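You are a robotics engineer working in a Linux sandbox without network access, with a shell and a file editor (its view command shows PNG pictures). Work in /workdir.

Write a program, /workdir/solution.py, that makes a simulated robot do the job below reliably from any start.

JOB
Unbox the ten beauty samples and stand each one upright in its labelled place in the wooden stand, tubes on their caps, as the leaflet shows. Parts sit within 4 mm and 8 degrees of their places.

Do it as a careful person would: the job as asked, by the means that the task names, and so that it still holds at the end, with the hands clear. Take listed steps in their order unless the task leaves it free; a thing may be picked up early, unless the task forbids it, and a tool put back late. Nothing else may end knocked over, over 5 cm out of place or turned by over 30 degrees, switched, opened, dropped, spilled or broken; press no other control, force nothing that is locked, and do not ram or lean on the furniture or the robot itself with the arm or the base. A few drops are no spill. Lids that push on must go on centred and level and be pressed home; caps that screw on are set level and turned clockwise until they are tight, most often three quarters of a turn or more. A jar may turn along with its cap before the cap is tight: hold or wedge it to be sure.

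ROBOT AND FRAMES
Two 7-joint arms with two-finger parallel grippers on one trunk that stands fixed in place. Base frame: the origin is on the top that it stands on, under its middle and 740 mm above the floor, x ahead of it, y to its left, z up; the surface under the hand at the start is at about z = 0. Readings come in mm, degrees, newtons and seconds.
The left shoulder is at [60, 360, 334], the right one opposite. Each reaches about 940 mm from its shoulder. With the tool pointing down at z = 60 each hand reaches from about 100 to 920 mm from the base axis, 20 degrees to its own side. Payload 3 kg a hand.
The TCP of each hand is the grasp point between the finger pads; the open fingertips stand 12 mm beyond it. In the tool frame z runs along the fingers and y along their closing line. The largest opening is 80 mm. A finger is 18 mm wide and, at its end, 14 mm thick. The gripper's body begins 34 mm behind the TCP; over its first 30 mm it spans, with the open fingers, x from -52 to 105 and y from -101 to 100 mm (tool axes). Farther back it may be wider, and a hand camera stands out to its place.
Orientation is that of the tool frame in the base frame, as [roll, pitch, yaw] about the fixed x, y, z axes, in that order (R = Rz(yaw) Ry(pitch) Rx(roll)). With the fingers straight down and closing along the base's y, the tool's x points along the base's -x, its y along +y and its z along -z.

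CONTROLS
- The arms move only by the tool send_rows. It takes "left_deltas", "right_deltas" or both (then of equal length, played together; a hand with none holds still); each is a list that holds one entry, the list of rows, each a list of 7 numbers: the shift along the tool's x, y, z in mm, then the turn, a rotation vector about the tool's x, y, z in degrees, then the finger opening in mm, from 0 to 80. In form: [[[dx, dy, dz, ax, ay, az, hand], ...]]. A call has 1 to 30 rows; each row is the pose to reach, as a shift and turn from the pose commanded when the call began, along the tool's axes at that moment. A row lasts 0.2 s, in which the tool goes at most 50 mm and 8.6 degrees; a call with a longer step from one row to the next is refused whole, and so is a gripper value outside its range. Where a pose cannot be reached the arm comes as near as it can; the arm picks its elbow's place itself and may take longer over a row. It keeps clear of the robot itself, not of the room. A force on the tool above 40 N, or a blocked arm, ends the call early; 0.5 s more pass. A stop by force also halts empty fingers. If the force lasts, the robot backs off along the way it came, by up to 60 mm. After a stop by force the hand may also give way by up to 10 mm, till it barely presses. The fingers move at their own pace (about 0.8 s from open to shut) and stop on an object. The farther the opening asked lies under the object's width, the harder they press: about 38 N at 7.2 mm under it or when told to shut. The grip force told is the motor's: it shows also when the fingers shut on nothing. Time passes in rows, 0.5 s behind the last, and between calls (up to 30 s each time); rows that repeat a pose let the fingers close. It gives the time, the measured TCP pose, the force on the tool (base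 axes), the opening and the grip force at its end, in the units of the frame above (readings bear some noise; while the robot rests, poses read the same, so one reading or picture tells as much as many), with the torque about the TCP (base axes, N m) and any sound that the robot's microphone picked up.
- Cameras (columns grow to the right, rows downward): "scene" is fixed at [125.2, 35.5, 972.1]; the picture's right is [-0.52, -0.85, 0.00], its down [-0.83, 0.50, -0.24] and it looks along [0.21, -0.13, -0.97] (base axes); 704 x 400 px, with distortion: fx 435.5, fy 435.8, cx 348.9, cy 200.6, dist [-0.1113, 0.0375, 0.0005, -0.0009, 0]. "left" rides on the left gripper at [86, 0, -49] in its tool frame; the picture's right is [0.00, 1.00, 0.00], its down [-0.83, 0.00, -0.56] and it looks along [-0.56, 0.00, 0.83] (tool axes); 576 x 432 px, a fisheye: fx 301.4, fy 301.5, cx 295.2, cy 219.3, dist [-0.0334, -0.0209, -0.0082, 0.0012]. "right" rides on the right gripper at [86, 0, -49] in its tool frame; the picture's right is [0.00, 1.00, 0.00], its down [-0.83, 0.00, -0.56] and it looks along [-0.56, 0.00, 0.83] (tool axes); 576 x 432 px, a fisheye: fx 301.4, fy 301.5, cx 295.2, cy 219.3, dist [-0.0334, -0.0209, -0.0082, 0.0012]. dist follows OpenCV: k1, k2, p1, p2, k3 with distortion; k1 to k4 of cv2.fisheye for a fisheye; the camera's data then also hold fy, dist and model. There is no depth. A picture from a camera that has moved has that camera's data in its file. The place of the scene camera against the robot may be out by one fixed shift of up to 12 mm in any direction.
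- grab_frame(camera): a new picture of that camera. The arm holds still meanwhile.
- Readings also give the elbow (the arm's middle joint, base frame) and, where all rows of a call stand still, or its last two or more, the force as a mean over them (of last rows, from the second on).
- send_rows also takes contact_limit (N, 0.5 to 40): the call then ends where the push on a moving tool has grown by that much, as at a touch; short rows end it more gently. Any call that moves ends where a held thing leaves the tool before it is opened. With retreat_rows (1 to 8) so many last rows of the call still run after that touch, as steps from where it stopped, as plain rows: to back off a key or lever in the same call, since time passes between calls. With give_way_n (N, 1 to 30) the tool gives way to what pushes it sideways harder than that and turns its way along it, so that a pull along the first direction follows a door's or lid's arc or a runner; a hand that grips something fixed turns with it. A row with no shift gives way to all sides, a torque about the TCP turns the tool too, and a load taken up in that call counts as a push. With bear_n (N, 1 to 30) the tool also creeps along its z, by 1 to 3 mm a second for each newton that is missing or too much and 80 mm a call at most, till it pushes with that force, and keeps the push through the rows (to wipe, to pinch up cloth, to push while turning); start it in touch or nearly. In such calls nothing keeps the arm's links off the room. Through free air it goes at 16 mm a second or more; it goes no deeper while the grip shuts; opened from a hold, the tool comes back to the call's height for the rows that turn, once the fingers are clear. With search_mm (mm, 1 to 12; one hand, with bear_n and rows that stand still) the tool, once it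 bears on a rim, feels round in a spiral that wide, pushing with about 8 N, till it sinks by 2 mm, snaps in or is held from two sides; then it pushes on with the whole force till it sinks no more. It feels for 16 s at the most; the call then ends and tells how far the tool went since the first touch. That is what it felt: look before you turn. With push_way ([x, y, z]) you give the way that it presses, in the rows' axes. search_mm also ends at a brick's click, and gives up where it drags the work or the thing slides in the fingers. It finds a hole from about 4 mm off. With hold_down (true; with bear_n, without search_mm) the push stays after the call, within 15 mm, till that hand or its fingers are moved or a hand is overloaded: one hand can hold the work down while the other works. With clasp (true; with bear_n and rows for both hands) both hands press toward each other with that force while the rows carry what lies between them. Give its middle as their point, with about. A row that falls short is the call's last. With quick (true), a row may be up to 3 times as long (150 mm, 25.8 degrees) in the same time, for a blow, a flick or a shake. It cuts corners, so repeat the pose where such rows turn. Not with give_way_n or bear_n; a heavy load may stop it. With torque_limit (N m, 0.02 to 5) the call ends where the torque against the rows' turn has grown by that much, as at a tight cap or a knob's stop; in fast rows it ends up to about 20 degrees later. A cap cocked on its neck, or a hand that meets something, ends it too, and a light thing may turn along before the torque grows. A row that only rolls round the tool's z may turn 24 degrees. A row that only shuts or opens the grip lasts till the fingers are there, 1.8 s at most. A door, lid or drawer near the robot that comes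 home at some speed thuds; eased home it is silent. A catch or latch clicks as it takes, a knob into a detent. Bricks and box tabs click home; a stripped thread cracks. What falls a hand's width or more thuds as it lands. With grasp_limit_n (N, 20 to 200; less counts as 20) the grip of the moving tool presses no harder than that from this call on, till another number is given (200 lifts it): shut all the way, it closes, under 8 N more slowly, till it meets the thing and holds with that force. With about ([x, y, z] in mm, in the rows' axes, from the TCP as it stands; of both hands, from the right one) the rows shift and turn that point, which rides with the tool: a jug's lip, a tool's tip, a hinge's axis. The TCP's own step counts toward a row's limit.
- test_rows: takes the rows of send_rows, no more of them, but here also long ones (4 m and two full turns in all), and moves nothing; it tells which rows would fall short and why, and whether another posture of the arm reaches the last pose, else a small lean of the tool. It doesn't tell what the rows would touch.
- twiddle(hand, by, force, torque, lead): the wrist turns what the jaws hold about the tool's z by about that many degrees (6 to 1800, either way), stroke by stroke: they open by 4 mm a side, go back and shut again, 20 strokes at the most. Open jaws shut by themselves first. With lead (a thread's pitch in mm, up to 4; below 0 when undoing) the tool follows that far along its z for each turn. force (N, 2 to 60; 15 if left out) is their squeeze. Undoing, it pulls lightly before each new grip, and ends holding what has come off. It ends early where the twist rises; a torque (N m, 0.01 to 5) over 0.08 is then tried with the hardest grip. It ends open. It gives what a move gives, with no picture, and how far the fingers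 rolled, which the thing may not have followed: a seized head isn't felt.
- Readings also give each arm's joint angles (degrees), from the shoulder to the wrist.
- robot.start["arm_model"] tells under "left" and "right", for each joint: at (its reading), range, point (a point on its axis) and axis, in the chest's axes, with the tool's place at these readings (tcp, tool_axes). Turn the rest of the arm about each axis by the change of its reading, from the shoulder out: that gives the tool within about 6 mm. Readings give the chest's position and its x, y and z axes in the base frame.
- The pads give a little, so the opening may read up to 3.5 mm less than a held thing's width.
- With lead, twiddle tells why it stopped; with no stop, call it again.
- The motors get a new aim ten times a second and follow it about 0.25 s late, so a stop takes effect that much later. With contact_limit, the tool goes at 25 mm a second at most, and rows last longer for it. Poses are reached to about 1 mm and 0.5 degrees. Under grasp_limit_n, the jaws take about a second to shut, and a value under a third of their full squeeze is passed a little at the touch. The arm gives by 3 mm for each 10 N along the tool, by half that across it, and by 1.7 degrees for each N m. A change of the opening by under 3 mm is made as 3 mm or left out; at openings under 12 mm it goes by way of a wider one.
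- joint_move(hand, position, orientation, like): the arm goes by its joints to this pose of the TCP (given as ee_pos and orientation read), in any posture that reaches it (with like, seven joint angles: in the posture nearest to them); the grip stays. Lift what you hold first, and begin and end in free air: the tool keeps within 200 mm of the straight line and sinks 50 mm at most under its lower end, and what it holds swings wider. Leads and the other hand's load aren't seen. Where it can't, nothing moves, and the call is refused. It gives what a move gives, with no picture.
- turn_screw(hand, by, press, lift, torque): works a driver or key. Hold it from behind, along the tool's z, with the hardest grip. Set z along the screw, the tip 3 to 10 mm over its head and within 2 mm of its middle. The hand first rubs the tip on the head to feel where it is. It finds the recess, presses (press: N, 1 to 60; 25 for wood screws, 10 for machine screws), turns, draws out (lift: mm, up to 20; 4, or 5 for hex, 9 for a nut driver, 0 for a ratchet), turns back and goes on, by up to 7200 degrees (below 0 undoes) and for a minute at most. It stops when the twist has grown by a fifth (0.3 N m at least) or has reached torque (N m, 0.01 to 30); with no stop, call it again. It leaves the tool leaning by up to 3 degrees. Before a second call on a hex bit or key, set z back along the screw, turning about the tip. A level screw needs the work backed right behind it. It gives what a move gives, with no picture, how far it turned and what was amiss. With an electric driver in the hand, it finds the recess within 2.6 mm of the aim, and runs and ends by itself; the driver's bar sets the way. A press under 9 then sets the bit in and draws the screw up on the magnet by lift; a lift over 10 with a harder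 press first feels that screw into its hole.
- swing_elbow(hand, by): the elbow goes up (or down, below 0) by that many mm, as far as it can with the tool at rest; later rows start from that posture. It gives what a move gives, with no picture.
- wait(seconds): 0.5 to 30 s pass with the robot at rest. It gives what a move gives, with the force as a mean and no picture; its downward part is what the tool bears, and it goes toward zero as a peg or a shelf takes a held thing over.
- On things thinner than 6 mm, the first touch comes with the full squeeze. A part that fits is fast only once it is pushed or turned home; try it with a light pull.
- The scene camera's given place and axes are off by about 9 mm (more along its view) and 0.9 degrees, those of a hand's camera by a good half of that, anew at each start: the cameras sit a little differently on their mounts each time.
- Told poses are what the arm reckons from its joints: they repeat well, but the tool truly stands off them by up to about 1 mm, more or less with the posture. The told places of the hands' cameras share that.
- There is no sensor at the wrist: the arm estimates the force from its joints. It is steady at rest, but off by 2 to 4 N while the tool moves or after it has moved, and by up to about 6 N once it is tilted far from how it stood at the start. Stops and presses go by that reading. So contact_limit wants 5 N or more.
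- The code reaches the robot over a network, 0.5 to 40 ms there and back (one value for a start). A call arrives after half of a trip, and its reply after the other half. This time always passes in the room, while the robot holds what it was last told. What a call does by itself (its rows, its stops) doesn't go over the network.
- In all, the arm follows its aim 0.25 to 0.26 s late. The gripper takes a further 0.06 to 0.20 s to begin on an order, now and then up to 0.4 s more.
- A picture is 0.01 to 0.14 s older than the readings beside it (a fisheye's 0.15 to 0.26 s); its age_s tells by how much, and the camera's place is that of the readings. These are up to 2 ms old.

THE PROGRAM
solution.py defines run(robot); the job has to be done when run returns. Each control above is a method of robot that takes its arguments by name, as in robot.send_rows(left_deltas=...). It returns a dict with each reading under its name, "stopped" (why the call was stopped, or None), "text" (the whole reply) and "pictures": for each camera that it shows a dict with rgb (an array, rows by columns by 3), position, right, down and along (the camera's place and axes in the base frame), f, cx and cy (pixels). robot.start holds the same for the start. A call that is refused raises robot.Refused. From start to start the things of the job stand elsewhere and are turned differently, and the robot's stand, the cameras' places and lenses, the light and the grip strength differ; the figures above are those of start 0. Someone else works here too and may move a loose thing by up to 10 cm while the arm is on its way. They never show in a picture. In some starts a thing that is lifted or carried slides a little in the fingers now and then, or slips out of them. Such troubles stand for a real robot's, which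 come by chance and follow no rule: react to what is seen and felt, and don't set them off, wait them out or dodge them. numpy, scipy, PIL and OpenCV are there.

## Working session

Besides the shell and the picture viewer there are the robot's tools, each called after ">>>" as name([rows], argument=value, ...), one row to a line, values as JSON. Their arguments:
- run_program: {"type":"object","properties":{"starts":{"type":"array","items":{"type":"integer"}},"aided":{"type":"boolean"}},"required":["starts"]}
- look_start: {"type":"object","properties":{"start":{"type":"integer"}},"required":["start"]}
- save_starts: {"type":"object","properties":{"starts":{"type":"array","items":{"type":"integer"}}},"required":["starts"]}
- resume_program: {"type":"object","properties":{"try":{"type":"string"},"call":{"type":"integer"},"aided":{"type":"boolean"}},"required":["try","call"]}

Start 0 reads:
t: 0.0
left_ee_pos: [513.0, 270.9, 335.2]
left_orientation: [-179.9, -0.1, 179.9]
left_force: [0.0, 0.0, 0.0]
left_moment: [0.0, 0.0, 0.0]
left_opening: 79.9
left_grip_force: 0.1
left_joint angles: [8.0, -14.8, 3.0, 134.4, 0.9, 60.4, 10.3]
left_elbow: [57.9, 356.1, 661.1]
right_ee_pos: [574.8, -201.8, 357.1]
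right_orientation: [-180.0, -0.1, 179.9]
right_force: [0.0, 0.0, 0.0]
right_moment: [0.0, 0.0, 0.0]
right_opening: 79.9
right_grip_force: 0.1
right_joint angles: [11.6, -2.6, 5.5, 117.8, 0.3, 64.8, 17.0]
right_elbow: [125.2, -338.9, 653.0]
chest position: [0.3, 0.1, 333.9]
chest axes: [[1.0, 0.0, 0.0], [0.0, 1.0, 0.0], [0.0, 0.0, 1.0]]
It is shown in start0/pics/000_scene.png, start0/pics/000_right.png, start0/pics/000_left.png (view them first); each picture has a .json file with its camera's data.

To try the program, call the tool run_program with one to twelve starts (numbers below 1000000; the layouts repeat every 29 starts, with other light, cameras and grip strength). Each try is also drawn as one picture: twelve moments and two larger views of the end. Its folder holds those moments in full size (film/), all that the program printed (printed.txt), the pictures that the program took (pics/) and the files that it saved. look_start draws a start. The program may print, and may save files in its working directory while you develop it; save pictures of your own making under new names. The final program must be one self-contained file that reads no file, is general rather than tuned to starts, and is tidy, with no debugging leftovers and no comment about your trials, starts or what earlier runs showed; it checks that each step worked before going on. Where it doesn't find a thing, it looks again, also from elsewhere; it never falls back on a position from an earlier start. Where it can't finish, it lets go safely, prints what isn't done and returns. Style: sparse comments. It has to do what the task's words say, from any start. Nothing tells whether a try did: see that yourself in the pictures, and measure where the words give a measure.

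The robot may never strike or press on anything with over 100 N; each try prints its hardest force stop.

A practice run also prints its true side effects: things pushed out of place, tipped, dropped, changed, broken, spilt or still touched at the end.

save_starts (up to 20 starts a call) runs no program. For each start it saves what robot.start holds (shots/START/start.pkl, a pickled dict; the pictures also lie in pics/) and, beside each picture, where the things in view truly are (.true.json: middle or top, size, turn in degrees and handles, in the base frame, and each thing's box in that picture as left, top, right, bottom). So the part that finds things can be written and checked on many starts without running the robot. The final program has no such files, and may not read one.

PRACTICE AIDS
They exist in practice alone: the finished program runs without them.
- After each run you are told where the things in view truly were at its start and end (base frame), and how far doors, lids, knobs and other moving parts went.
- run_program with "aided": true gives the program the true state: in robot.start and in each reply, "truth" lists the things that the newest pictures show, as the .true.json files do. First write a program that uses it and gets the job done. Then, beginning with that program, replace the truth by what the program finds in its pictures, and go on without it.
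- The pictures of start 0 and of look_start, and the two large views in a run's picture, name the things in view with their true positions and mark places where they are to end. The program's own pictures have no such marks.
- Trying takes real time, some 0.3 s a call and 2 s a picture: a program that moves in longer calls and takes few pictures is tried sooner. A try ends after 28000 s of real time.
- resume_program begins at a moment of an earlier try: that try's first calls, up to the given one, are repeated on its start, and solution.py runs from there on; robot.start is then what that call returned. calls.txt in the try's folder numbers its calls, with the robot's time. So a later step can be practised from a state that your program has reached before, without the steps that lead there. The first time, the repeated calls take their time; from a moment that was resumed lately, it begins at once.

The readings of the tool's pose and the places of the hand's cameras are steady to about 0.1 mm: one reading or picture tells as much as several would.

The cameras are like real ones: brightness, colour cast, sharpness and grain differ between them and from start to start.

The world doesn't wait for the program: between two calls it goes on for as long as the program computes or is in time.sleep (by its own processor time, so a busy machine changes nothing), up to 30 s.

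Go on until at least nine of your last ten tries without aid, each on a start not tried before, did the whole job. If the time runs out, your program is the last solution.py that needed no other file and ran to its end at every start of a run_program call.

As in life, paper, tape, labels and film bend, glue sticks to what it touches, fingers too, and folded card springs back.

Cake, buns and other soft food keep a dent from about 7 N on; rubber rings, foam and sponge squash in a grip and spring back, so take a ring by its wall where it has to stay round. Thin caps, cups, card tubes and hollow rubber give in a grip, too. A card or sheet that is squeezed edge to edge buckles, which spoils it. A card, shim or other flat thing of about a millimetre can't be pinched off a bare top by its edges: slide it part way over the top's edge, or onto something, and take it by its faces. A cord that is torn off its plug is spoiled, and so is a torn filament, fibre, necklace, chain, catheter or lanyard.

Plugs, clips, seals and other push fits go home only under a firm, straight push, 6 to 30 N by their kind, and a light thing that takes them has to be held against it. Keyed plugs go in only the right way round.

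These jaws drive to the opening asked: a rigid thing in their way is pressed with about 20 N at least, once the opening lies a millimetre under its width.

```bash
cd /workdir; ls -laR . | head -50; cat start0/pics/*.json; nproc; free -g; python3 -c "import cv2, numpy, scipy; print(cv2.__version__, numpy.__version__, scipy.__version__)"
```

```text
.:
total 16
drwxr-xr-x  4 agent agent 4096 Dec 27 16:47 .
drwxr-xr-x 22 root  root  4096 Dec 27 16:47 ..
drwxr-xr-x  2 agent agent 4096 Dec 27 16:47 pics
drwxr-xr-x  3 agent agent 4096 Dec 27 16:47 start0

./pics:
total 8
drwxr-xr-x 2 agent agent 4096 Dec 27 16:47 .
drwxr-xr-x 4 agent agent 4096 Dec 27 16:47 ..

./start0:
total 12
drwxr-xr-x 3 agent agent 4096 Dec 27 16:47 .
drwxr-xr-x 4 agent agent 4096 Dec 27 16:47 ..
drwxr-xr-x 2 agent agent 4096 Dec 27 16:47 pics

./start0/pics:
total 1064
drwxr-xr-x 2 agent agent   4096 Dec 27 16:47 .
drwxr-xr-x 3 agent agent   4096 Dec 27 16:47 ..
-rw-r--r-- 1 agent agent    272 Jan  1  1970 000_left.json
-rw-r--r-- 1 agent agent 339760 Jan  1  1970 000_left.png
-rw-r--r-- 1 agent agent    271 Jan  1  1970 000_right.json
-rw-r--r-- 1 agent agent 358394 Jan  1  1970 000_right.png
-rw-r--r-- 1 agent agent    273 Jan  1  1970 000_scene.json
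-rw-r--r-- 1 agent agent 368341 Jan  1  1970 000_scene.png
{"position": [426.5, 270.3, 383.1], "right": [-0.0006, 1.0, -0.0013], "down": [0.8292, 0.0013, 0.5588], "along": [0.5588, -0.0008, -0.8292], "f": 301.4, "cx": 295.2, "cy": 219.3, "fy": 301.5, "dist": [-0.0334, -0.0209, -0.0082, 0.0012], "model": "fisheye", "age_s": 0.221}{"position": [488.4, -201.2, 406.3], "right": [-0.0004, 1.0, 0.0002], "down": [0.8294, 0.0002, 0.5587], "along": [0.5587, 0.0004, -0.8294], "f": 301.4, "cx": 295.2, "cy": 219.3, "fy": 301.5, "dist": [-0.0334, -0.0209, -0.0082, 0.0012], "model": "fisheye", "age_s": 0.233}{"position": [125.2, 35.5, 972.1], "right": [-0.5204, -0.8539, 0.0], "down": [-0.8284, 0.5049, -0.2425], "along": [0.207, -0.1262, -0.9702], "f": 435.5, "cx": 348.9, "cy": 200.6, "fy": 435.8, "dist": [-0.1113, 0.0375, 0.0005, -0.0009, 0], "model": "radial", "age_s": 0.116}2
               total        used        free      shared  buff/cache   available
Mem:               3           0           3           0           0           3
Swap:              0           0           0
4.12.0 2.3.5 1.16.1
```

View /workdir/start0/pics/000_scene.png

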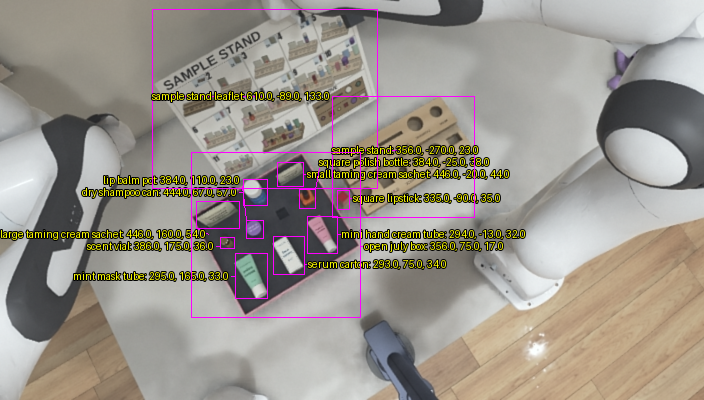

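View /workdir/start0/pics/000_right.png

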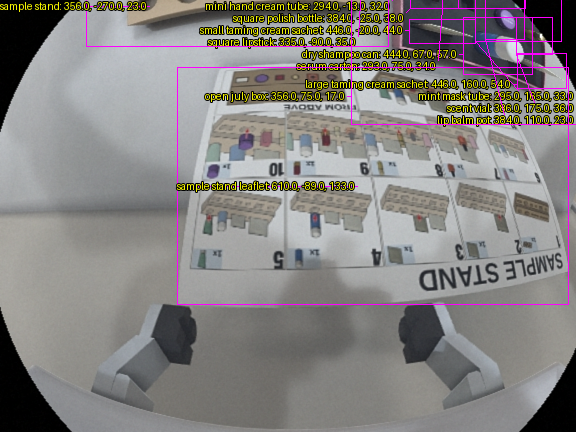

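View /workdir/start0/pics/000_left.png

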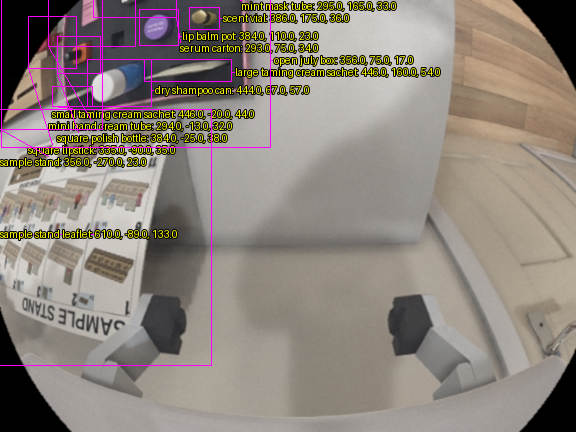

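>>> save_starts(starts=[0,1,2,3,4,5,6,7,8,9,10,11,12,13,14,15,16,17,18,19])

```text
shots/0: start.pkl, pics/000_scene.true.json, pics/000_right.true.json, pics/000_left.true.json
shots/1: start.pkl, pics/000_scene.true.json, pics/000_right.true.json, pics/000_left.true.json
shots/2: start.pkl, pics/000_scene.true.json, pics/000_right.true.json, pics/000_left.true.json
shots/3: start.pkl, pics/000_scene.true.json, pics/000_right.true.json, pics/000_left.true.json
shots/4: start.pkl, pics/000_scene.true.json, pics/000_right.true.json, pics/000_left.true.json
shots/5: start.pkl, pics/000_scene.true.json, pics/000_right.true.json, pics/000_left.true.json
shots/6: start.pkl, pics/000_scene.true.json, pics/000_right.true.json, pics/000_left.true.json
shots/7: start.pkl, pics/000_scene.true.json, pics/000_right.true.json, pics/000_left.true.json
shots/8: start.pkl, pics/000_scene.true.json, pics/000_right.true.json, pics/000_left.true.json
shots/9: start.pkl, pics/000_scene.true.json, pics/000_right.true.json, pics/000_left.true.json
shots/10: start.pkl, pics/000_scene.true.json, pics/000_right.true.json, pics/000_left.true.json
shots/11: start.pkl, pics/000_scene.true.json, pics/000_right.true.json, pics/000_left.true.json
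shots/12: start.pkl, pics/000_scene.true.json, pics/000_right.true.json, pics/000_left.true.json
shots/13: start.pkl, pics/000_scene.true.json, pics/000_right.true.json, pics/000_left.true.json
shots/14: start.pkl, pics/000_scene.true.json, pics/000_right.true.json, pics/000_left.true.json
shots/15: start.pkl, pics/000_scene.true.json, pics/000_right.true.json, pics/000_left.true.json
shots/16: start.pkl, pics/000_scene.true.json, pics/000_right.true.json, pics/000_left.true.json
shots/17: start.pkl, pics/000_scene.true.json, pics/000_right.true.json, pics/000_left.true.json
shots/18: start.pkl, pics/000_scene.true.json, pics/000_right.true.json, pics/000_left.true.json
shots/19: start.pkl, pics/000_scene.true.json, pics/000_right.true.json, pics/000_left.true.json
```

>>> save_starts(starts=[20,21,22,23,24,25,26,27,28,29,30,31,32,33,34,35,36,37,38,39])

```text
shots/20: start.pkl, pics/000_scene.true.json, pics/000_right.true.json, pics/000_left.true.json
shots/21: start.pkl, pics/000_scene.true.json, pics/000_right.true.json, pics/000_left.true.json
shots/22: start.pkl, pics/000_scene.true.json, pics/000_right.true.json, pics/000_left.true.json
shots/23: start.pkl, pics/000_scene.true.json, pics/000_right.true.json, pics/000_left.true.json
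shots/24: start.pkl, pics/000_scene.true.json, pics/000_right.true.json, pics/000_left.true.json
shots/25: start.pkl, pics/000_scene.true.json, pics/000_right.true.json, pics/000_left.true.json
shots/26: start.pkl, pics/000_scene.true.json, pics/000_right.true.json, pics/000_left.true.json
shots/27: start.pkl, pics/000_scene.true.json, pics/000_right.true.json, pics/000_left.true.json
shots/28: start.pkl, pics/000_scene.true.json, pics/000_right.true.json, pics/000_left.true.json
shots/29: start.pkl, pics/000_scene.true.json, pics/000_right.true.json, pics/000_left.true.json
shots/30: start.pkl, pics/000_scene.true.json, pics/000_right.true.json, pics/000_left.true.json
shots/31: start.pkl, pics/000_scene.true.json, pics/000_right.true.json, pics/000_left.true.json
shots/32: start.pkl, pics/000_scene.true.json, pics/000_right.true.json, pics/000_left.true.json
shots/33: start.pkl, pics/000_scene.true.json, pics/000_right.true.json, pics/000_left.true.json
shots/34: start.pkl, pics/000_scene.true.json, pics/000_right.true.json, pics/000_left.true.json
shots/35: start.pkl, pics/000_scene.true.json, pics/000_right.true.json, pics/000_left.true.json
shots/36: start.pkl, pics/000_scene.true.json, pics/000_right.true.json, pics/000_left.true.json
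shots/37: start.pkl, pics/000_scene.true.json, pics/000_right.true.json, pics/000_left.true.json
shots/38: start.pkl, pics/000_scene.true.json, pics/000_right.true.json, pics/000_left.true.json
shots/39: start.pkl, pics/000_scene.true.json, pics/000_right.true.json, pics/000_left.true.json
```

```bash
cd /workdir; ls shots/0 shots/0/pics; cat shots/0/pics/000_scene.true.json; python3 -c "
import pickle
d=pickle.load(open('shots/0/start.pkl','rb'))
for k,v in d.items():
    if k=='pictures':
        for c,p in v.items(): print(c,{a:(b if a!='rgb' else b.shape) for a,b in p.items()})
    else: print(k,v)
"
```

```text
shots/0:
pics
start.pkl

shots/0/pics:
000_left.json
000_left.png
000_left.true.json
000_right.json
000_right.png
000_right.true.json
000_scene.json
000_scene.png
000_scene.true.json
{"time_s": 0.0, "things": [{"name": "large taming cream sachet", "centre": [446.0, 160.0, 54.0], "size": [75.0, 8.0, 100.0], "yaw": -90.0, "tilt": 0, "foot_top_z": [4.0, 104.0], "box": [196, 201, 239, 228]}, {"name": "small taming cream sachet", "centre": [446.0, -20.0, 44.0], "size": [60.0, 6.0, 80.0], "yaw": -90.0, "tilt": 0, "foot_top_z": [4.0, 84.0], "box": [277, 162, 303, 186]}, {"name": "dry shampoo can", "centre": [444.0, 67.0, 57.0], "size": [35.0, 35.0, 106.0], "yaw": -90.0, "tilt": 0, "foot_top_z": [4.0, 110.0], "box": [243, 179, 267, 205]}, {"name": "mint mask tube", "centre": [295.0, 165.0, 33.0], "size": [39.0, 27.0, 95.0], "yaw": -90.0, "tilt": 99, "foot_top_z": [12.0, 54.0], "box": [235, 253, 267, 298]}, {"name": "mini hand cream tube", "centre": [294.0, -13.0, 32.0], "size": [32.0, 22.0, 85.0], "yaw": -90.0, "tilt": 99, "foot_top_z": [14.0, 49.0], "box": [307, 216, 337, 253]}, {"name": "square polish bottle", "centre": [384.0, -25.0, 38.0], "size": [28.0, 28.0,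 68.0], "yaw": -90.0, "tilt": 0, "foot_top_z": [4.0, 72.0], "box": [299, 189, 315, 208]}, {"name": "scent vial", "centre": [386.0, 175.0, 36.0], "size": [17.0, 17.0, 64.0], "yaw": -90.0, "tilt": 0, "foot_top_z": [4.0, 68.0], "box": [220, 237, 234, 248]}, {"name": "square lipstick", "centre": [335.0, -90.0, 35.0], "size": [20.0, 20.0, 70.0], "yaw": -166.0, "tilt": 0, "foot_top_z": [0.0, 70.0], "box": [337, 190, 349, 209]}, {"name": "lip balm pot", "centre": [384.0, 110.0, 23.0], "size": [34.0, 34.0, 38.0], "yaw": -90.0, "tilt": 0, "foot_top_z": [4.0, 42.0], "box": [246, 220, 263, 238]}, {"name": "serum carton", "centre": [293.0, 75.0, 34.0], "size": [32.0, 20.0, 75.0], "yaw": -90.0, "tilt": 90, "foot_top_z": [24.0, 44.0], "box": [273, 236, 304, 274]}, {"name": "sample stand leaflet", "centre": [610.0, -89.0, 133.0], "size": [420.0, 193.0, 265.0], "yaw": -89.0, "tilt": 0, "foot_top_z": [0.0, 265.0], "box": [152, 9, 377, 188]}, {"name": "sample stand", "centre": [356.0, -270.0, 23.0], "size": [300.0, 150.0, 46.0], "yaw": -90.0, "tilt": 0, "foot_top_z": [0.0, 46.0], "box": [332, 96, 474, 217]}, {"name": "open july box", "centre": [356.0, 75.0, 17.0], "size": [290.0, 256.0, 34.0], "yaw": -90.0, "tilt": 0, "foot_top_z": [0.0, 34.0], "box": [191, 152, 360, 317]}]}stopped None
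text t: 0.0
left_ee_pos: [513.0, 270.9, 335.2]
left_orientation: [-179.9, -0.1, 179.9]
left_force: [0.0, 0.0, 0.0]
left_moment: [0.0, 0.0, 0.0]
left_opening: 79.9
left_grip_force: 0.1
left_joint angles: [8.0, -14.8, 3.0, 134.4, 0.9, 60.4, 10.3]
left_elbow: [57.9, 356.1, 661.1]
right_ee_pos: [574.8, -201.8, 357.1]
right_orientation: [-180.0, -0.1, 179.9]
right_force: [0.0, 0.0, 0.0]
right_moment: [0.0, 0.0, 0.0]
right_opening: 79.9
right_grip_force: 0.1
right_joint angles: [11.6, -2.6, 5.5, 117.8, 0.3, 64.8, 17.0]
right_elbow: [125.2, -338.9, 653.0]
chest position: [0.3, 0.1, 333.9]
chest axes: [[1.0, 0.0, 0.0], [0.0, 1.0, 0.0], [0.0, 0.0, 1.0]]
t 0.0
left_ee_pos [513.0, 270.9, 335.2]
left_orientation [-179.9, -0.1, 179.9]
left_force [0.0, 0.0, 0.0]
left_moment [0.0, 0.0, 0.0]
left_opening 79.9
left_grip_force 0.1
left_joint angles [8.0, -14.8, 3.0, 134.4, 0.9, 60.4, 10.3]
left_elbow [57.9, 356.1, 661.1]
right_ee_pos [574.8, -201.8, 357.1]
right_orientation [-180.0, -0.1, 179.9]
right_force [0.0, 0.0, 0.0]
right_moment [0.0, 0.0, 0.0]
right_opening 79.9
right_grip_force 0.1
right_joint angles [11.6, -2.6, 5.5, 117.8, 0.3, 64.8, 17.0]
right_elbow [125.2, -338.9, 653.0]
chest position [0.3, 0.1, 333.9]
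chest axes [[1.0, 0.0, 0.0], [0.0, 1.0, 0.0], [0.0, 0.0, 1.0]]
scene {'position': array([125.2,  35.5, 972.1]), 'right': array([-0.5204, -0.8539,  0.    ]), 'down': array([-0.8284,  0.5049, -0.2425]), 'along': array([ 0.207 , -0.1262, -0.9702]), 'f': 435.5, 'cx': 348.9, 'cy': 200.6, 'fy': 435.8, 'dist': array([-0.1113,  0.0375,  0.0005, -0.0009,  0.    ]), 'model': 'radial', 'age_s': 0.116, 'rgb': (400, 704, 3)}
right {'position': array([ 488.4, -201.2,  406.3]), 'right': array([-4.e-04,  1.e+00,  2.e-04]), 'down': array([8.294e-01, 2.000e-04, 5.587e-01]), 'along': array([ 5.587e-01,  4.000e-04, -8.294e-01]), 'f': 301.4, 'cx': 295.2, 'cy': 219.3, 'fy': 301.5, 'dist': array([-0.0334, -0.0209, -0.0082,  0.0012]), 'model': 'fisheye', 'age_s': 0.233, 'rgb': (432, 576, 3)}
left {'position': array([426.5, 270.3, 383.1]), 'right': array([-6.0e-04,  1.0e+00, -1.3e-03]), 'down': array([0.8292, 0.0013, 0.5588]), 'along': array([ 5.588e-01, -8.000e-04, -8.292e-01]), 'f': 301.4, 'cx': 295.2, 'cy': 219.3, 'fy': 301.5, 'dist': array([-0.0334, -0.0209, -0.0082,  0.0012]), 'model': 'fisheye', 'age_s': 0.221, 'rgb': (432, 576, 3)}
arm_model {'left': {'at': [7.98, -14.78, 2.97, 134.42, 0.94, 60.38, 10.32], 'range': [[-164.0, 164.0], [-99.0, 99.0], [-164.0, 164.0], [6.0, 174.0], [-164.0, 164.0], [-33.0, 179.0], [-209.0, 119.0]], 'point': [[60.0, 360.0, 0.0], [60.0, 360.0, 0.0], [-19.8, 371.2, 305.6], [58.5, 355.9, 326.6], [426.6, 286.9, 208.2], [426.6, 286.9, 208.2], [513.0, 270.9, 101.2]], 'axis': [[0.0, 0.0, -1.0], [0.1389, 0.9903, 0.0], [0.2526, -0.0354, -0.9669], [0.1883, 0.982, 0.0132], [-0.8546, 0.1572, 0.4949], [0.1803, 0.9836, -0.0011], [0.0009, 0.0009, 1.0]], 'slides': [False, False, False, False, False, False, False], 'tcp': [512.9, 270.9, 1.2], 'tool_axes': [[-1.0, 0.0011, 0.0009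], [0.0011, 1.0, -0.0009], [-0.0009, -0.0009, -1.0]]}, 'right': {'at': [11.55, -2.55, 5.46, 117.79, 0.27, 64.81, 16.97], 'range': [[-164.0, 164.0], [-99.0, 99.0], [-164.0, 164.0], [6.0, 174.0], [-164.0, 164.0], [-33.0, 179.0], [-209.0, 119.0]], 'point': [[60.0, -360.0, 0.0], [60.0, -360.0, 0.0], [46.2, -362.8, 315.7], [125.0, -338.7, 319.4], [490.9, -227.2, 230.2], [490.9, -227.2, 230.2], [575.0, -201.7, 123.1]], 'axis': [[0.0, 0.0, 1.0], [-0.2003, 0.9797, 0.0], [-0.0437, -0.0089, 0.999], [-0.2925, 0.9563, -0.0042], [0.8655, 0.2628, -0.4265], [-0.2906, 0.9569, 0.0], [-0.001, -0.0003, -1.0]], 'slides': [False, False, False, False, False, False, False], 'tcp': [574.9, -201.7, 23.1], 'tool_axes': [[-1.0, 0.0014, 0.001], [0.0014, 1.0, -0.0003], [-0.001, -0.0003, -1.0]]}}
```

```bash
cd /workdir; python3 -c "
import json
for s in range(0,31):
    d=json.load(open(f'shots/{s}/pics/000_scene.true.json'))
    print('---',s)
    for t in d['things']:
        print('   %-28s'%t['name'],t['centre'],t['size'],t['yaw'],t['tilt'],t['foot_top_z'],{k:v for k,v in t.items() if k not in ('name','centre','size','yaw','tilt','foot_top_z','box')} or '')
" > truth.txt; head -150 truth.txt
```

```text
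--- 0
   large taming cream sachet    [446.0, 160.0, 54.0] [75.0, 8.0, 100.0] -90.0 0 [4.0, 104.0] 
   small taming cream sachet    [446.0, -20.0, 44.0] [60.0, 6.0, 80.0] -90.0 0 [4.0, 84.0] 
   dry shampoo can              [444.0, 67.0, 57.0] [35.0, 35.0, 106.0] -90.0 0 [4.0, 110.0] 
   mint mask tube               [295.0, 165.0, 33.0] [39.0, 27.0, 95.0] -90.0 99 [12.0, 54.0] 
   mini hand cream tube         [294.0, -13.0, 32.0] [32.0, 22.0, 85.0] -90.0 99 [14.0, 49.0] 
   square polish bottle         [384.0, -25.0, 38.0] [28.0, 28.0, 68.0] -90.0 0 [4.0, 72.0] 
   scent vial                   [386.0, 175.0, 36.0] [17.0, 17.0, 64.0] -90.0 0 [4.0, 68.0] 
   square lipstick              [335.0, -90.0, 35.0] [20.0, 20.0, 70.0] -166.0 0 [0.0, 70.0] 
   lip balm pot                 [384.0, 110.0, 23.0] [34.0, 34.0, 38.0] -90.0 0 [4.0, 42.0] 
   serum carton                 [293.0, 75.0, 34.0] [32.0, 20.0, 75.0] -90.0 90 [24.0, 44.0] 
   sample stand leaflet         [610.0, -89.0, 133.0] [420.0, 193.0, 265.0] -89.0 0 [0.0, 265.0] 
   sample stand                 [356.0, -270.0, 23.0] [300.0, 150.0, 46.0] -90.0 0 [0.0, 46.0] 
   open july box                [356.0, 75.0, 17.0] [290.0, 256.0, 34.0] -90.0 0 [0.0, 34.0] 
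--- 1
   large taming cream sachet    [396.0, 210.0, 54.0] [75.0, 8.0, 100.0] -90.0 0 [4.0, 104.0] 
   small taming cream sachet    [396.0, 30.0, 44.0] [60.0, 6.0, 80.0] -90.0 0 [4.0, 84.0] 
   dry shampoo can              [394.0, 117.0, 57.0] [35.0, 35.0, 106.0] -90.0 0 [4.0, 110.0] 
   mint mask tube               [245.0, 215.0, 33.0] [39.0, 27.0, 95.0] -90.0 99 [12.0, 54.0] 
   mini hand cream tube         [244.0, 37.0, 32.0] [32.0, 22.0, 85.0] -90.0 99 [14.0, 49.0] 
   square polish bottle         [334.0, 25.0, 38.0] [28.0, 28.0, 68.0] -90.0 0 [4.0, 72.0] 
   scent vial                   [336.0, 225.0, 36.0] [17.0, 17.0, 64.0] -90.0 0 [4.0, 68.0] 
   square lipstick              [272.0, -40.0, 35.0] [20.0, 20.0, 70.0] -21.0 0 [0.0, 70.0] 
   lip balm pot                 [334.0, 160.0, 23.0] [34.0, 34.0, 38.0] -90.0 0 [4.0, 42.0] 
   serum carton                 [243.0, 125.0, 34.0] [32.0, 20.0, 75.0] -90.0 90 [24.0, 44.0] 
   sample stand leaflet         [560.0, -70.0, 133.0] [420.0, 193.0, 265.0] -88.0 0 [0.0, 265.0] 
   sample stand                 [306.0, -220.0, 23.0] [300.0, 150.0, 46.0] -90.0 0 [0.0, 46.0] 
   open july box                [306.0, 125.0, 17.0] [290.0, 256.0, 34.0] -90.0 0 [0.0, 34.0] 
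--- 2
   large taming cream sachet    [446.0, 210.0, 54.0] [75.0, 8.0, 100.0] -90.0 0 [4.0, 104.0] 
   small taming cream sachet    [446.0, 30.0, 44.0] [60.0, 6.0, 80.0] -90.0 0 [4.0, 84.0] 
   dry shampoo can              [444.0, 117.0, 57.0] [35.0, 35.0, 106.0] -90.0 0 [4.0, 110.0] 
   mint mask tube               [295.0, 215.0, 33.0] [39.0, 27.0, 95.0] -90.0 99 [12.0, 54.0] 
   mini hand cream tube         [294.0, 37.0, 32.0] [32.0, 22.0, 85.0] -90.0 99 [14.0, 49.0] 
   square polish bottle         [384.0, 25.0, 38.0] [28.0, 28.0, 68.0] -90.0 0 [4.0, 72.0] 
   scent vial                   [386.0, 225.0, 36.0] [17.0, 17.0, 64.0] -90.0 0 [4.0, 68.0] 
   square lipstick              [384.0, 90.0, 39.0] [20.0, 20.0, 70.0] -90.0 0 [4.0, 74.0] 
   lip balm pot                 [384.0, 160.0, 23.0] [34.0, 34.0, 38.0] -90.0 0 [4.0, 42.0] 
   serum carton                 [293.0, 125.0, 34.0] [32.0, 20.0, 75.0] -90.0 90 [24.0, 44.0] 
   sample stand leaflet         [612.0, -66.0, 133.0] [420.0, 193.0, 265.0] -90.0 0 [0.0, 265.0] 
   open july box                [356.0, 125.0, 17.0] [290.0, 256.0, 34.0] -90.0 0 [0.0, 34.0] 
   sample stand                 [356.0, -220.0, 23.0] [300.0, 150.0, 46.0] -90.0 0 [0.0, 46.0] 
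--- 3
   large taming cream sachet    [446.0, 160.0, 54.0] [75.0, 8.0, 100.0] -90.0 0 [4.0, 104.0] 
   small taming cream sachet    [446.0, -20.0, 44.0] [60.0, 6.0, 80.0] -90.0 0 [4.0, 84.0] 
   dry shampoo can              [444.0, 67.0, 57.0] [35.0, 35.0, 106.0] -90.0 0 [4.0, 110.0] 
   mint mask tube               [295.0, 165.0, 33.0] [39.0, 27.0, 95.0] -90.0 99 [12.0, 54.0] 
   mini hand cream tube         [294.0, -13.0, 32.0] [32.0, 22.0, 85.0] -90.0 99 [14.0, 49.0] 
   square polish bottle         [384.0, -25.0, 38.0] [28.0, 28.0, 68.0] -90.0 0 [4.0, 72.0] 
   scent vial                   [386.0, 175.0, 36.0] [17.0, 17.0, 64.0] -90.0 0 [4.0, 68.0] 
   square lipstick              [384.0, 40.0, 39.0] [20.0, 20.0, 70.0] -90.0 0 [4.0, 74.0] 
   lip balm pot                 [384.0, 110.0, 23.0] [34.0, 34.0, 38.0] -90.0 0 [4.0, 42.0] 
   serum carton                 [293.0, 75.0, 34.0] [32.0, 20.0, 75.0] -90.0 90 [24.0, 44.0] 
   sample stand leaflet         [600.0, -97.0, 133.0] [420.0, 193.0, 265.0] -90.0 0 [0.0, 265.0] 
   sample stand                 [356.0, -270.0, 23.0] [300.0, 150.0, 46.0] -90.0 0 [0.0, 46.0] 
   open july box                [356.0, 75.0, 17.0] [290.0, 256.0, 34.0] -90.0 0 [0.0, 34.0] 
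--- 4
   large taming cream sachet    [446.0, 260.0, 54.0] [75.0, 8.0, 100.0] -90.0 0 [4.0, 104.0] 
   small taming cream sachet    [446.0, 80.0, 44.0] [60.0, 6.0, 80.0] -90.0 0 [4.0, 84.0] 
   dry shampoo can              [444.0, 167.0, 57.0] [35.0, 35.0, 106.0] -90.0 0 [4.0, 110.0] 
   mint mask tube               [295.0, 265.0, 33.0] [39.0, 27.0, 95.0] -90.0 99 [12.0, 54.0] 
   mini hand cream tube         [294.0, 87.0, 32.0] [32.0, 22.0, 85.0] -90.0 99 [14.0, 49.0] 
   square polish bottle         [384.0, 75.0, 38.0] [28.0, 28.0, 68.0] -90.0 0 [4.0, 72.0] 
   scent vial                   [386.0, 275.0, 36.0] [17.0, 17.0, 64.0] -90.0 0 [4.0, 68.0] 
   square lipstick              [384.0, 140.0, 39.0] [20.0, 20.0, 70.0] -90.0 0 [4.0, 74.0] 
   lip balm pot                 [384.0, 210.0, 23.0] [34.0, 34.0, 38.0] -90.0 0 [4.0, 42.0] 
   serum carton                 [293.0, 175.0, 34.0] [32.0, 20.0, 75.0] -90.0 90 [24.0, 44.0] 
   sample stand leaflet         [607.0, -18.0, 133.0] [420.0, 193.0, 265.0] -93.0 0 [0.0, 265.0] 
   sample stand                 [356.0, -170.0, 23.0] [300.0, 150.0, 46.0] -90.0 0 [0.0, 46.0] 
   open july box                [356.0, 175.0, 17.0] [290.0, 256.0, 34.0] -90.0 0 [0.0, 34.0] 
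--- 5
   large taming cream sachet    [396.0, 210.0, 54.0] [75.0, 8.0, 100.0] -90.0 0 [4.0, 104.0] 
   small taming cream sachet    [396.0, 30.0, 44.0] [60.0, 6.0, 80.0] -90.0 0 [4.0, 84.0] 
   dry shampoo can              [394.0, 117.0, 57.0] [35.0, 35.0, 106.0] -90.0 0 [4.0, 110.0] 
   mint mask tube               [245.0, 215.0, 33.0] [39.0, 27.0, 95.0] -90.0 99 [12.0, 54.0] 
   mini hand cream tube         [244.0, 37.0, 32.0] [32.0, 22.0, 85.0] -90.0 99 [14.0, 49.0] 
   square polish bottle         [334.0, 25.0, 38.0] [28.0, 28.0, 68.0] -90.0 0 [4.0, 72.0] 
   scent vial                   [336.0, 225.0, 36.0] [17.0, 17.0, 64.0] -90.0 0 [4.0, 68.0] 
   square lipstick              [279.0, -40.0, 35.0] [20.0, 20.0, 70.0] 73.0 0 [0.0, 70.0] 
   lip balm pot                 [334.0, 160.0, 23.0] [34.0, 34.0, 38.0] -90.0 0 [4.0, 42.0] 
   serum carton                 [243.0, 125.0, 34.0] [32.0, 20.0, 75.0] -90.0 90 [24.0, 44.0] 
   sample stand leaflet         [562.0, -83.0, 133.0] [420.0, 193.0, 265.0] -92.0 0 [0.0, 265.0] 
   sample stand                 [306.0, -220.0, 23.0] [300.0, 150.0, 46.0] -90.0 0 [0.0, 46.0] 
   open july box                [306.0, 125.0, 17.0] [290.0, 256.0, 34.0] -90.0 0 [0.0, 34.0] 
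--- 6
   large taming cream sachet    [396.0, 210.0, 54.0] [75.0, 8.0, 100.0] -90.0 0 [4.0, 104.0] 
   small taming cream sachet    [396.0, 30.0, 44.0] [60.0, 6.0, 80.0] -90.0 0 [4.0, 84.0] 
   dry shampoo can              [394.0, 117.0, 57.0] [35.0, 35.0, 106.0] -90.0 0 [4.0, 110.0] 
   mint mask tube               [245.0, 215.0, 33.0] [39.0, 27.0, 95.0] -90.0 99 [12.0, 54.0] 
   mini hand cream tube         [244.0, 37.0, 32.0] [32.0, 22.0, 85.0] -90.0 99 [14.0, 49.0] 
   square polish bottle         [334.0, 25.0, 38.0] [28.0, 28.0, 68.0] -90.0 0 [4.0, 72.0] 
   scent vial                   [336.0, 225.0, 36.0] [17.0, 17.0, 64.0] -90.0 0 [4.0, 68.0] 
   square lipstick              [334.0, 90.0, 39.0] [20.0, 20.0, 70.0] -90.0 0 [4.0, 74.0] 
   lip balm pot                 [334.0, 160.0, 23.0] [34.0, 34.0, 38.0] -90.0 0 [4.0, 42.0] 
   serum carton                 [243.0, 125.0, 34.0] [32.0, 20.0, 75.0] -90.0 90 [24.0, 44.0] 
   sample stand leaflet         [568.0, -55.0, 133.0] [420.0, 193.0, 265.0] -91.0 0 [0.0, 265.0] 
   sample stand                 [306.0, -220.0, 23.0] [300.0, 150.0, 46.0] -90.0 0 [0.0, 46.0] 
   open july box                [306.0, 125.0, 17.0] [290.0, 256.0, 34.0] -90.0 0 [0.0, 34.0] 
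--- 7
   large taming cream sachet    [446.0, 210.0, 54.0] [75.0, 8.0, 100.0] -90.0 0 [4.0, 104.0] 
   small taming cream sachet    [446.0, 30.0, 44.0] [60.0, 6.0, 80.0] -90.0 0 [4.0, 84.0] 
   dry shampoo can              [444.0, 117.0, 57.0] [35.0, 35.0, 106.0] -90.0 0 [4.0, 110.0] 
   mint mask tube               [295.0, 215.0, 33.0] [39.0, 27.0, 95.0] -90.0 99 [12.0, 54.0] 
   mini hand cream tube         [294.0, 37.0, 32.0] [32.0, 22.0, 85.0] -90.0 99 [14.0, 49.0] 
   square polish bottle         [384.0, 25.0, 38.0] [28.0, 28.0, 68.0] -90.0 0 [4.0, 72.0] 
   scent vial                   [386.0, 225.0, 36.0] [17.0, 17.0, 64.0] -90.0 0 [4.0, 68.0] 
   square lipstick              [384.0, 90.0, 39.0] [20.0, 20.0, 70.0] -90.0 0 [4.0, 74.0] 
   lip balm pot                 [384.0, 160.0, 23.0] [34.0, 34.0, 38.0] -90.0 0 [4.0, 42.0] 
   serum carton                 [293.0, 125.0, 34.0] [32.0, 20.0, 75.0] -90.0 90 [24.0, 44.0] 
   sample stand leaflet         [612.0, -29.0, 133.0] [420.0, 193.0, 265.0] -91.0 0 [0.0, 265.0] 
   open july box                [356.0, 125.0, 17.0] [290.0, 256.0, 34.0] -90.0 0 [0.0, 34.0] 
   sample stand                 [356.0, -220.0, 23.0] [300.0, 150.0, 46.0] -90.0 0 [0.0, 46.0] 
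--- 8
   large taming cream sachet    [446.0, 210.0, 54.0] [75.0, 8.0, 100.0] -90.0 0 [4.0, 104.0] 
   small taming cream sachet    [446.0, 30.0, 44.0] [60.0, 6.0, 80.0] -90.0 0 [4.0, 84.0] 
   dry shampoo can              [444.0, 117.0, 57.0] [35.0, 35.0, 106.0] -90.0 0 [4.0, 110.0] 
   mint mask tube               [295.0, 215.0, 33.0] [39.0, 27.0, 95.0] -90.0 99 [12.0, 54.0] 
   mini hand cream tube         [294.0, 37.0, 32.0] [32.0, 22.0, 85.0] -90.0 99 [14.0, 49.0] 
   square polish bottle         [384.0, 25.0, 38.0] [28.0, 28.0, 68.0] -90.0 0 [4.0, 72.0] 
   scent vial                   [386.0, 225.0, 36.0] [17.0, 17.0, 64.0] -90.0 0 [4.0, 68.0] 
   square lipstick              [384.0, 90.0, 39.0] [20.0, 20.0, 70.0] -90.0 0 [4.0, 74.0] 
   lip balm pot                 [384.0, 160.0, 23.0] [34.0, 34.0, 38.0] -90.0 0 [4.0, 42.0] 
   serum carton                 [293.0, 125.0, 34.0] [32.0, 20.0, 75.0] -90.0 90 [24.0, 44.0] 
   sample stand leaflet         [609.0, -84.0, 133.0] [420.0, 193.0, 265.0] -89.0 0 [0.0, 265.0] 
   sample stand                 [356.0, -220.0, 23.0] [300.0, 150.0, 46.0] -90.0 0 [0.0, 46.0] 
   open july box                [356.0, 125.0, 17.0] [290.0, 256.0, 34.0] -90.0 0 [0.0, 34.0] 
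--- 9
   large taming cream sachet    [446.0, 210.0, 54.0] [75.0, 8.0, 100.0] -90.0 0 [4.0, 104.0] 
   small taming cream sachet    [446.0, 30.0, 44.0] [60.0, 6.0, 80.0] -90.0 0 [4.0, 84.0] 
   dry shampoo can              [444.0, 117.0, 57.0] [35.0, 35.0, 106.0] -90.0 0 [4.0, 110.0] 
   mint mask tube               [295.0, 215.0, 33.0] [39.0, 27.0, 95.0] -90.0 99 [12.0, 54.0] 
   mini hand cream tube         [294.0, 37.0, 32.0] [32.0, 22.0, 85.0] -90.0 99 [14.0, 49.0] 
   square polish bottle         [384.0, 25.0, 38.0] [28.0, 28.0, 68.0] -90.0 0 [4.0, 72.0] 
   scent vial                   [386.0, 225.0, 36.0] [17.0, 17.0, 64.0] -90.0 0 [4.0, 68.0] 
   square lipstick              [384.0, 90.0, 39.0] [20.0, 20.0, 70.0] -90.0 0 [4.0, 74.0] 
   lip balm pot                 [384.0, 160.0, 23.0] [34.0, 34.0, 38.0] -90.0 0 [4.0, 42.0] 
   serum carton                 [293.0, 125.0, 34.0] [32.0, 20.0, 75.0] -90.0 90 [24.0, 44.0] 
   sample stand leaflet         [619.0, -29.0, 133.0] [420.0, 193.0, 265.0] -87.0 0 [0.0, 265.0] 
   sample stand                 [356.0, -220.0, 23.0] [300.0, 150.0, 46.0] -90.0 0 [0.0, 46.0] 
   open july box                [356.0, 125.0, 17.0] [290.0, 256.0, 34.0] -90.0 0 [0.0, 34.0] 
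--- 10
   large taming cream sachet    [446.0, 210.0, 54.0] [75.0, 8.0, 100.0] -90.0 0 [4.0, 104.0] 
   small taming cream sachet    [446.0, 30.0, 44.0] [60.0, 6.0, 80.0] -90.0 0 [4.0, 84.0] 
   dry shampoo can              [444.0, 117.0, 57.0] [35.0, 35.0, 106.0] -90.0 0 [4.0, 110.0] 
   mint mask tube               [295.0, 215.0, 33.0] [39.0, 27.0, 95.0] -90.0 99 [12.0, 54.0] 
   mini hand cream tube         [294.0, 37.0, 32.0] [32.0, 22.0, 85.0] -90.0 99 [14.0, 49.0] 
   square polish bottle         [384.0, 25.0, 38.0] [28.0, 28.0, 68.0] -90.0 0 [4.0, 72.0] 
   scent vial                   [386.0, 225.0, 36.0] [17.0, 17.0, 64.0] -90.0 0 [4.0, 68.0] 
   square lipstick              [384.0, 90.0, 39.0] [20.0, 20.0, 70.0] -90.0 0 [4.0, 74.0] 
   lip balm pot                 [384.0, 160.0, 23.0] [34.0, 34.0, 38.0] -90.0 0 [4.0, 42.0] 
```

```bash
cd /workdir; mkdir -p v; python3 -c "
import pickle,cv2,numpy as np
ims=[]
for s in range(12):
    d=pickle.load(open(f'shots/{s}/start.pkl','rb'))
    im=d['pictures']['scene']['rgb'][:,:,::-1].copy()
    cv2.putText(im,str(s),(5,25),0,1,(0,0,255),2)
    ims.append(im)
cv2.imwrite('v/m.png',np.vstack([np.hstack(ims[i*3:i*3+3]) for i in range(4)]))
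d=pickle.load(open(f'shots/0/start.pkl','rb'))
im=d['pictures']['scene']['rgb'][:,:,::-1]
cv2.imwrite('v/a.png',cv2.resize(im[0:330,140:490],None,fx=4,fy=4,interpolation=cv2.INTER_CUBIC))
"
```

```text
(no output)
```

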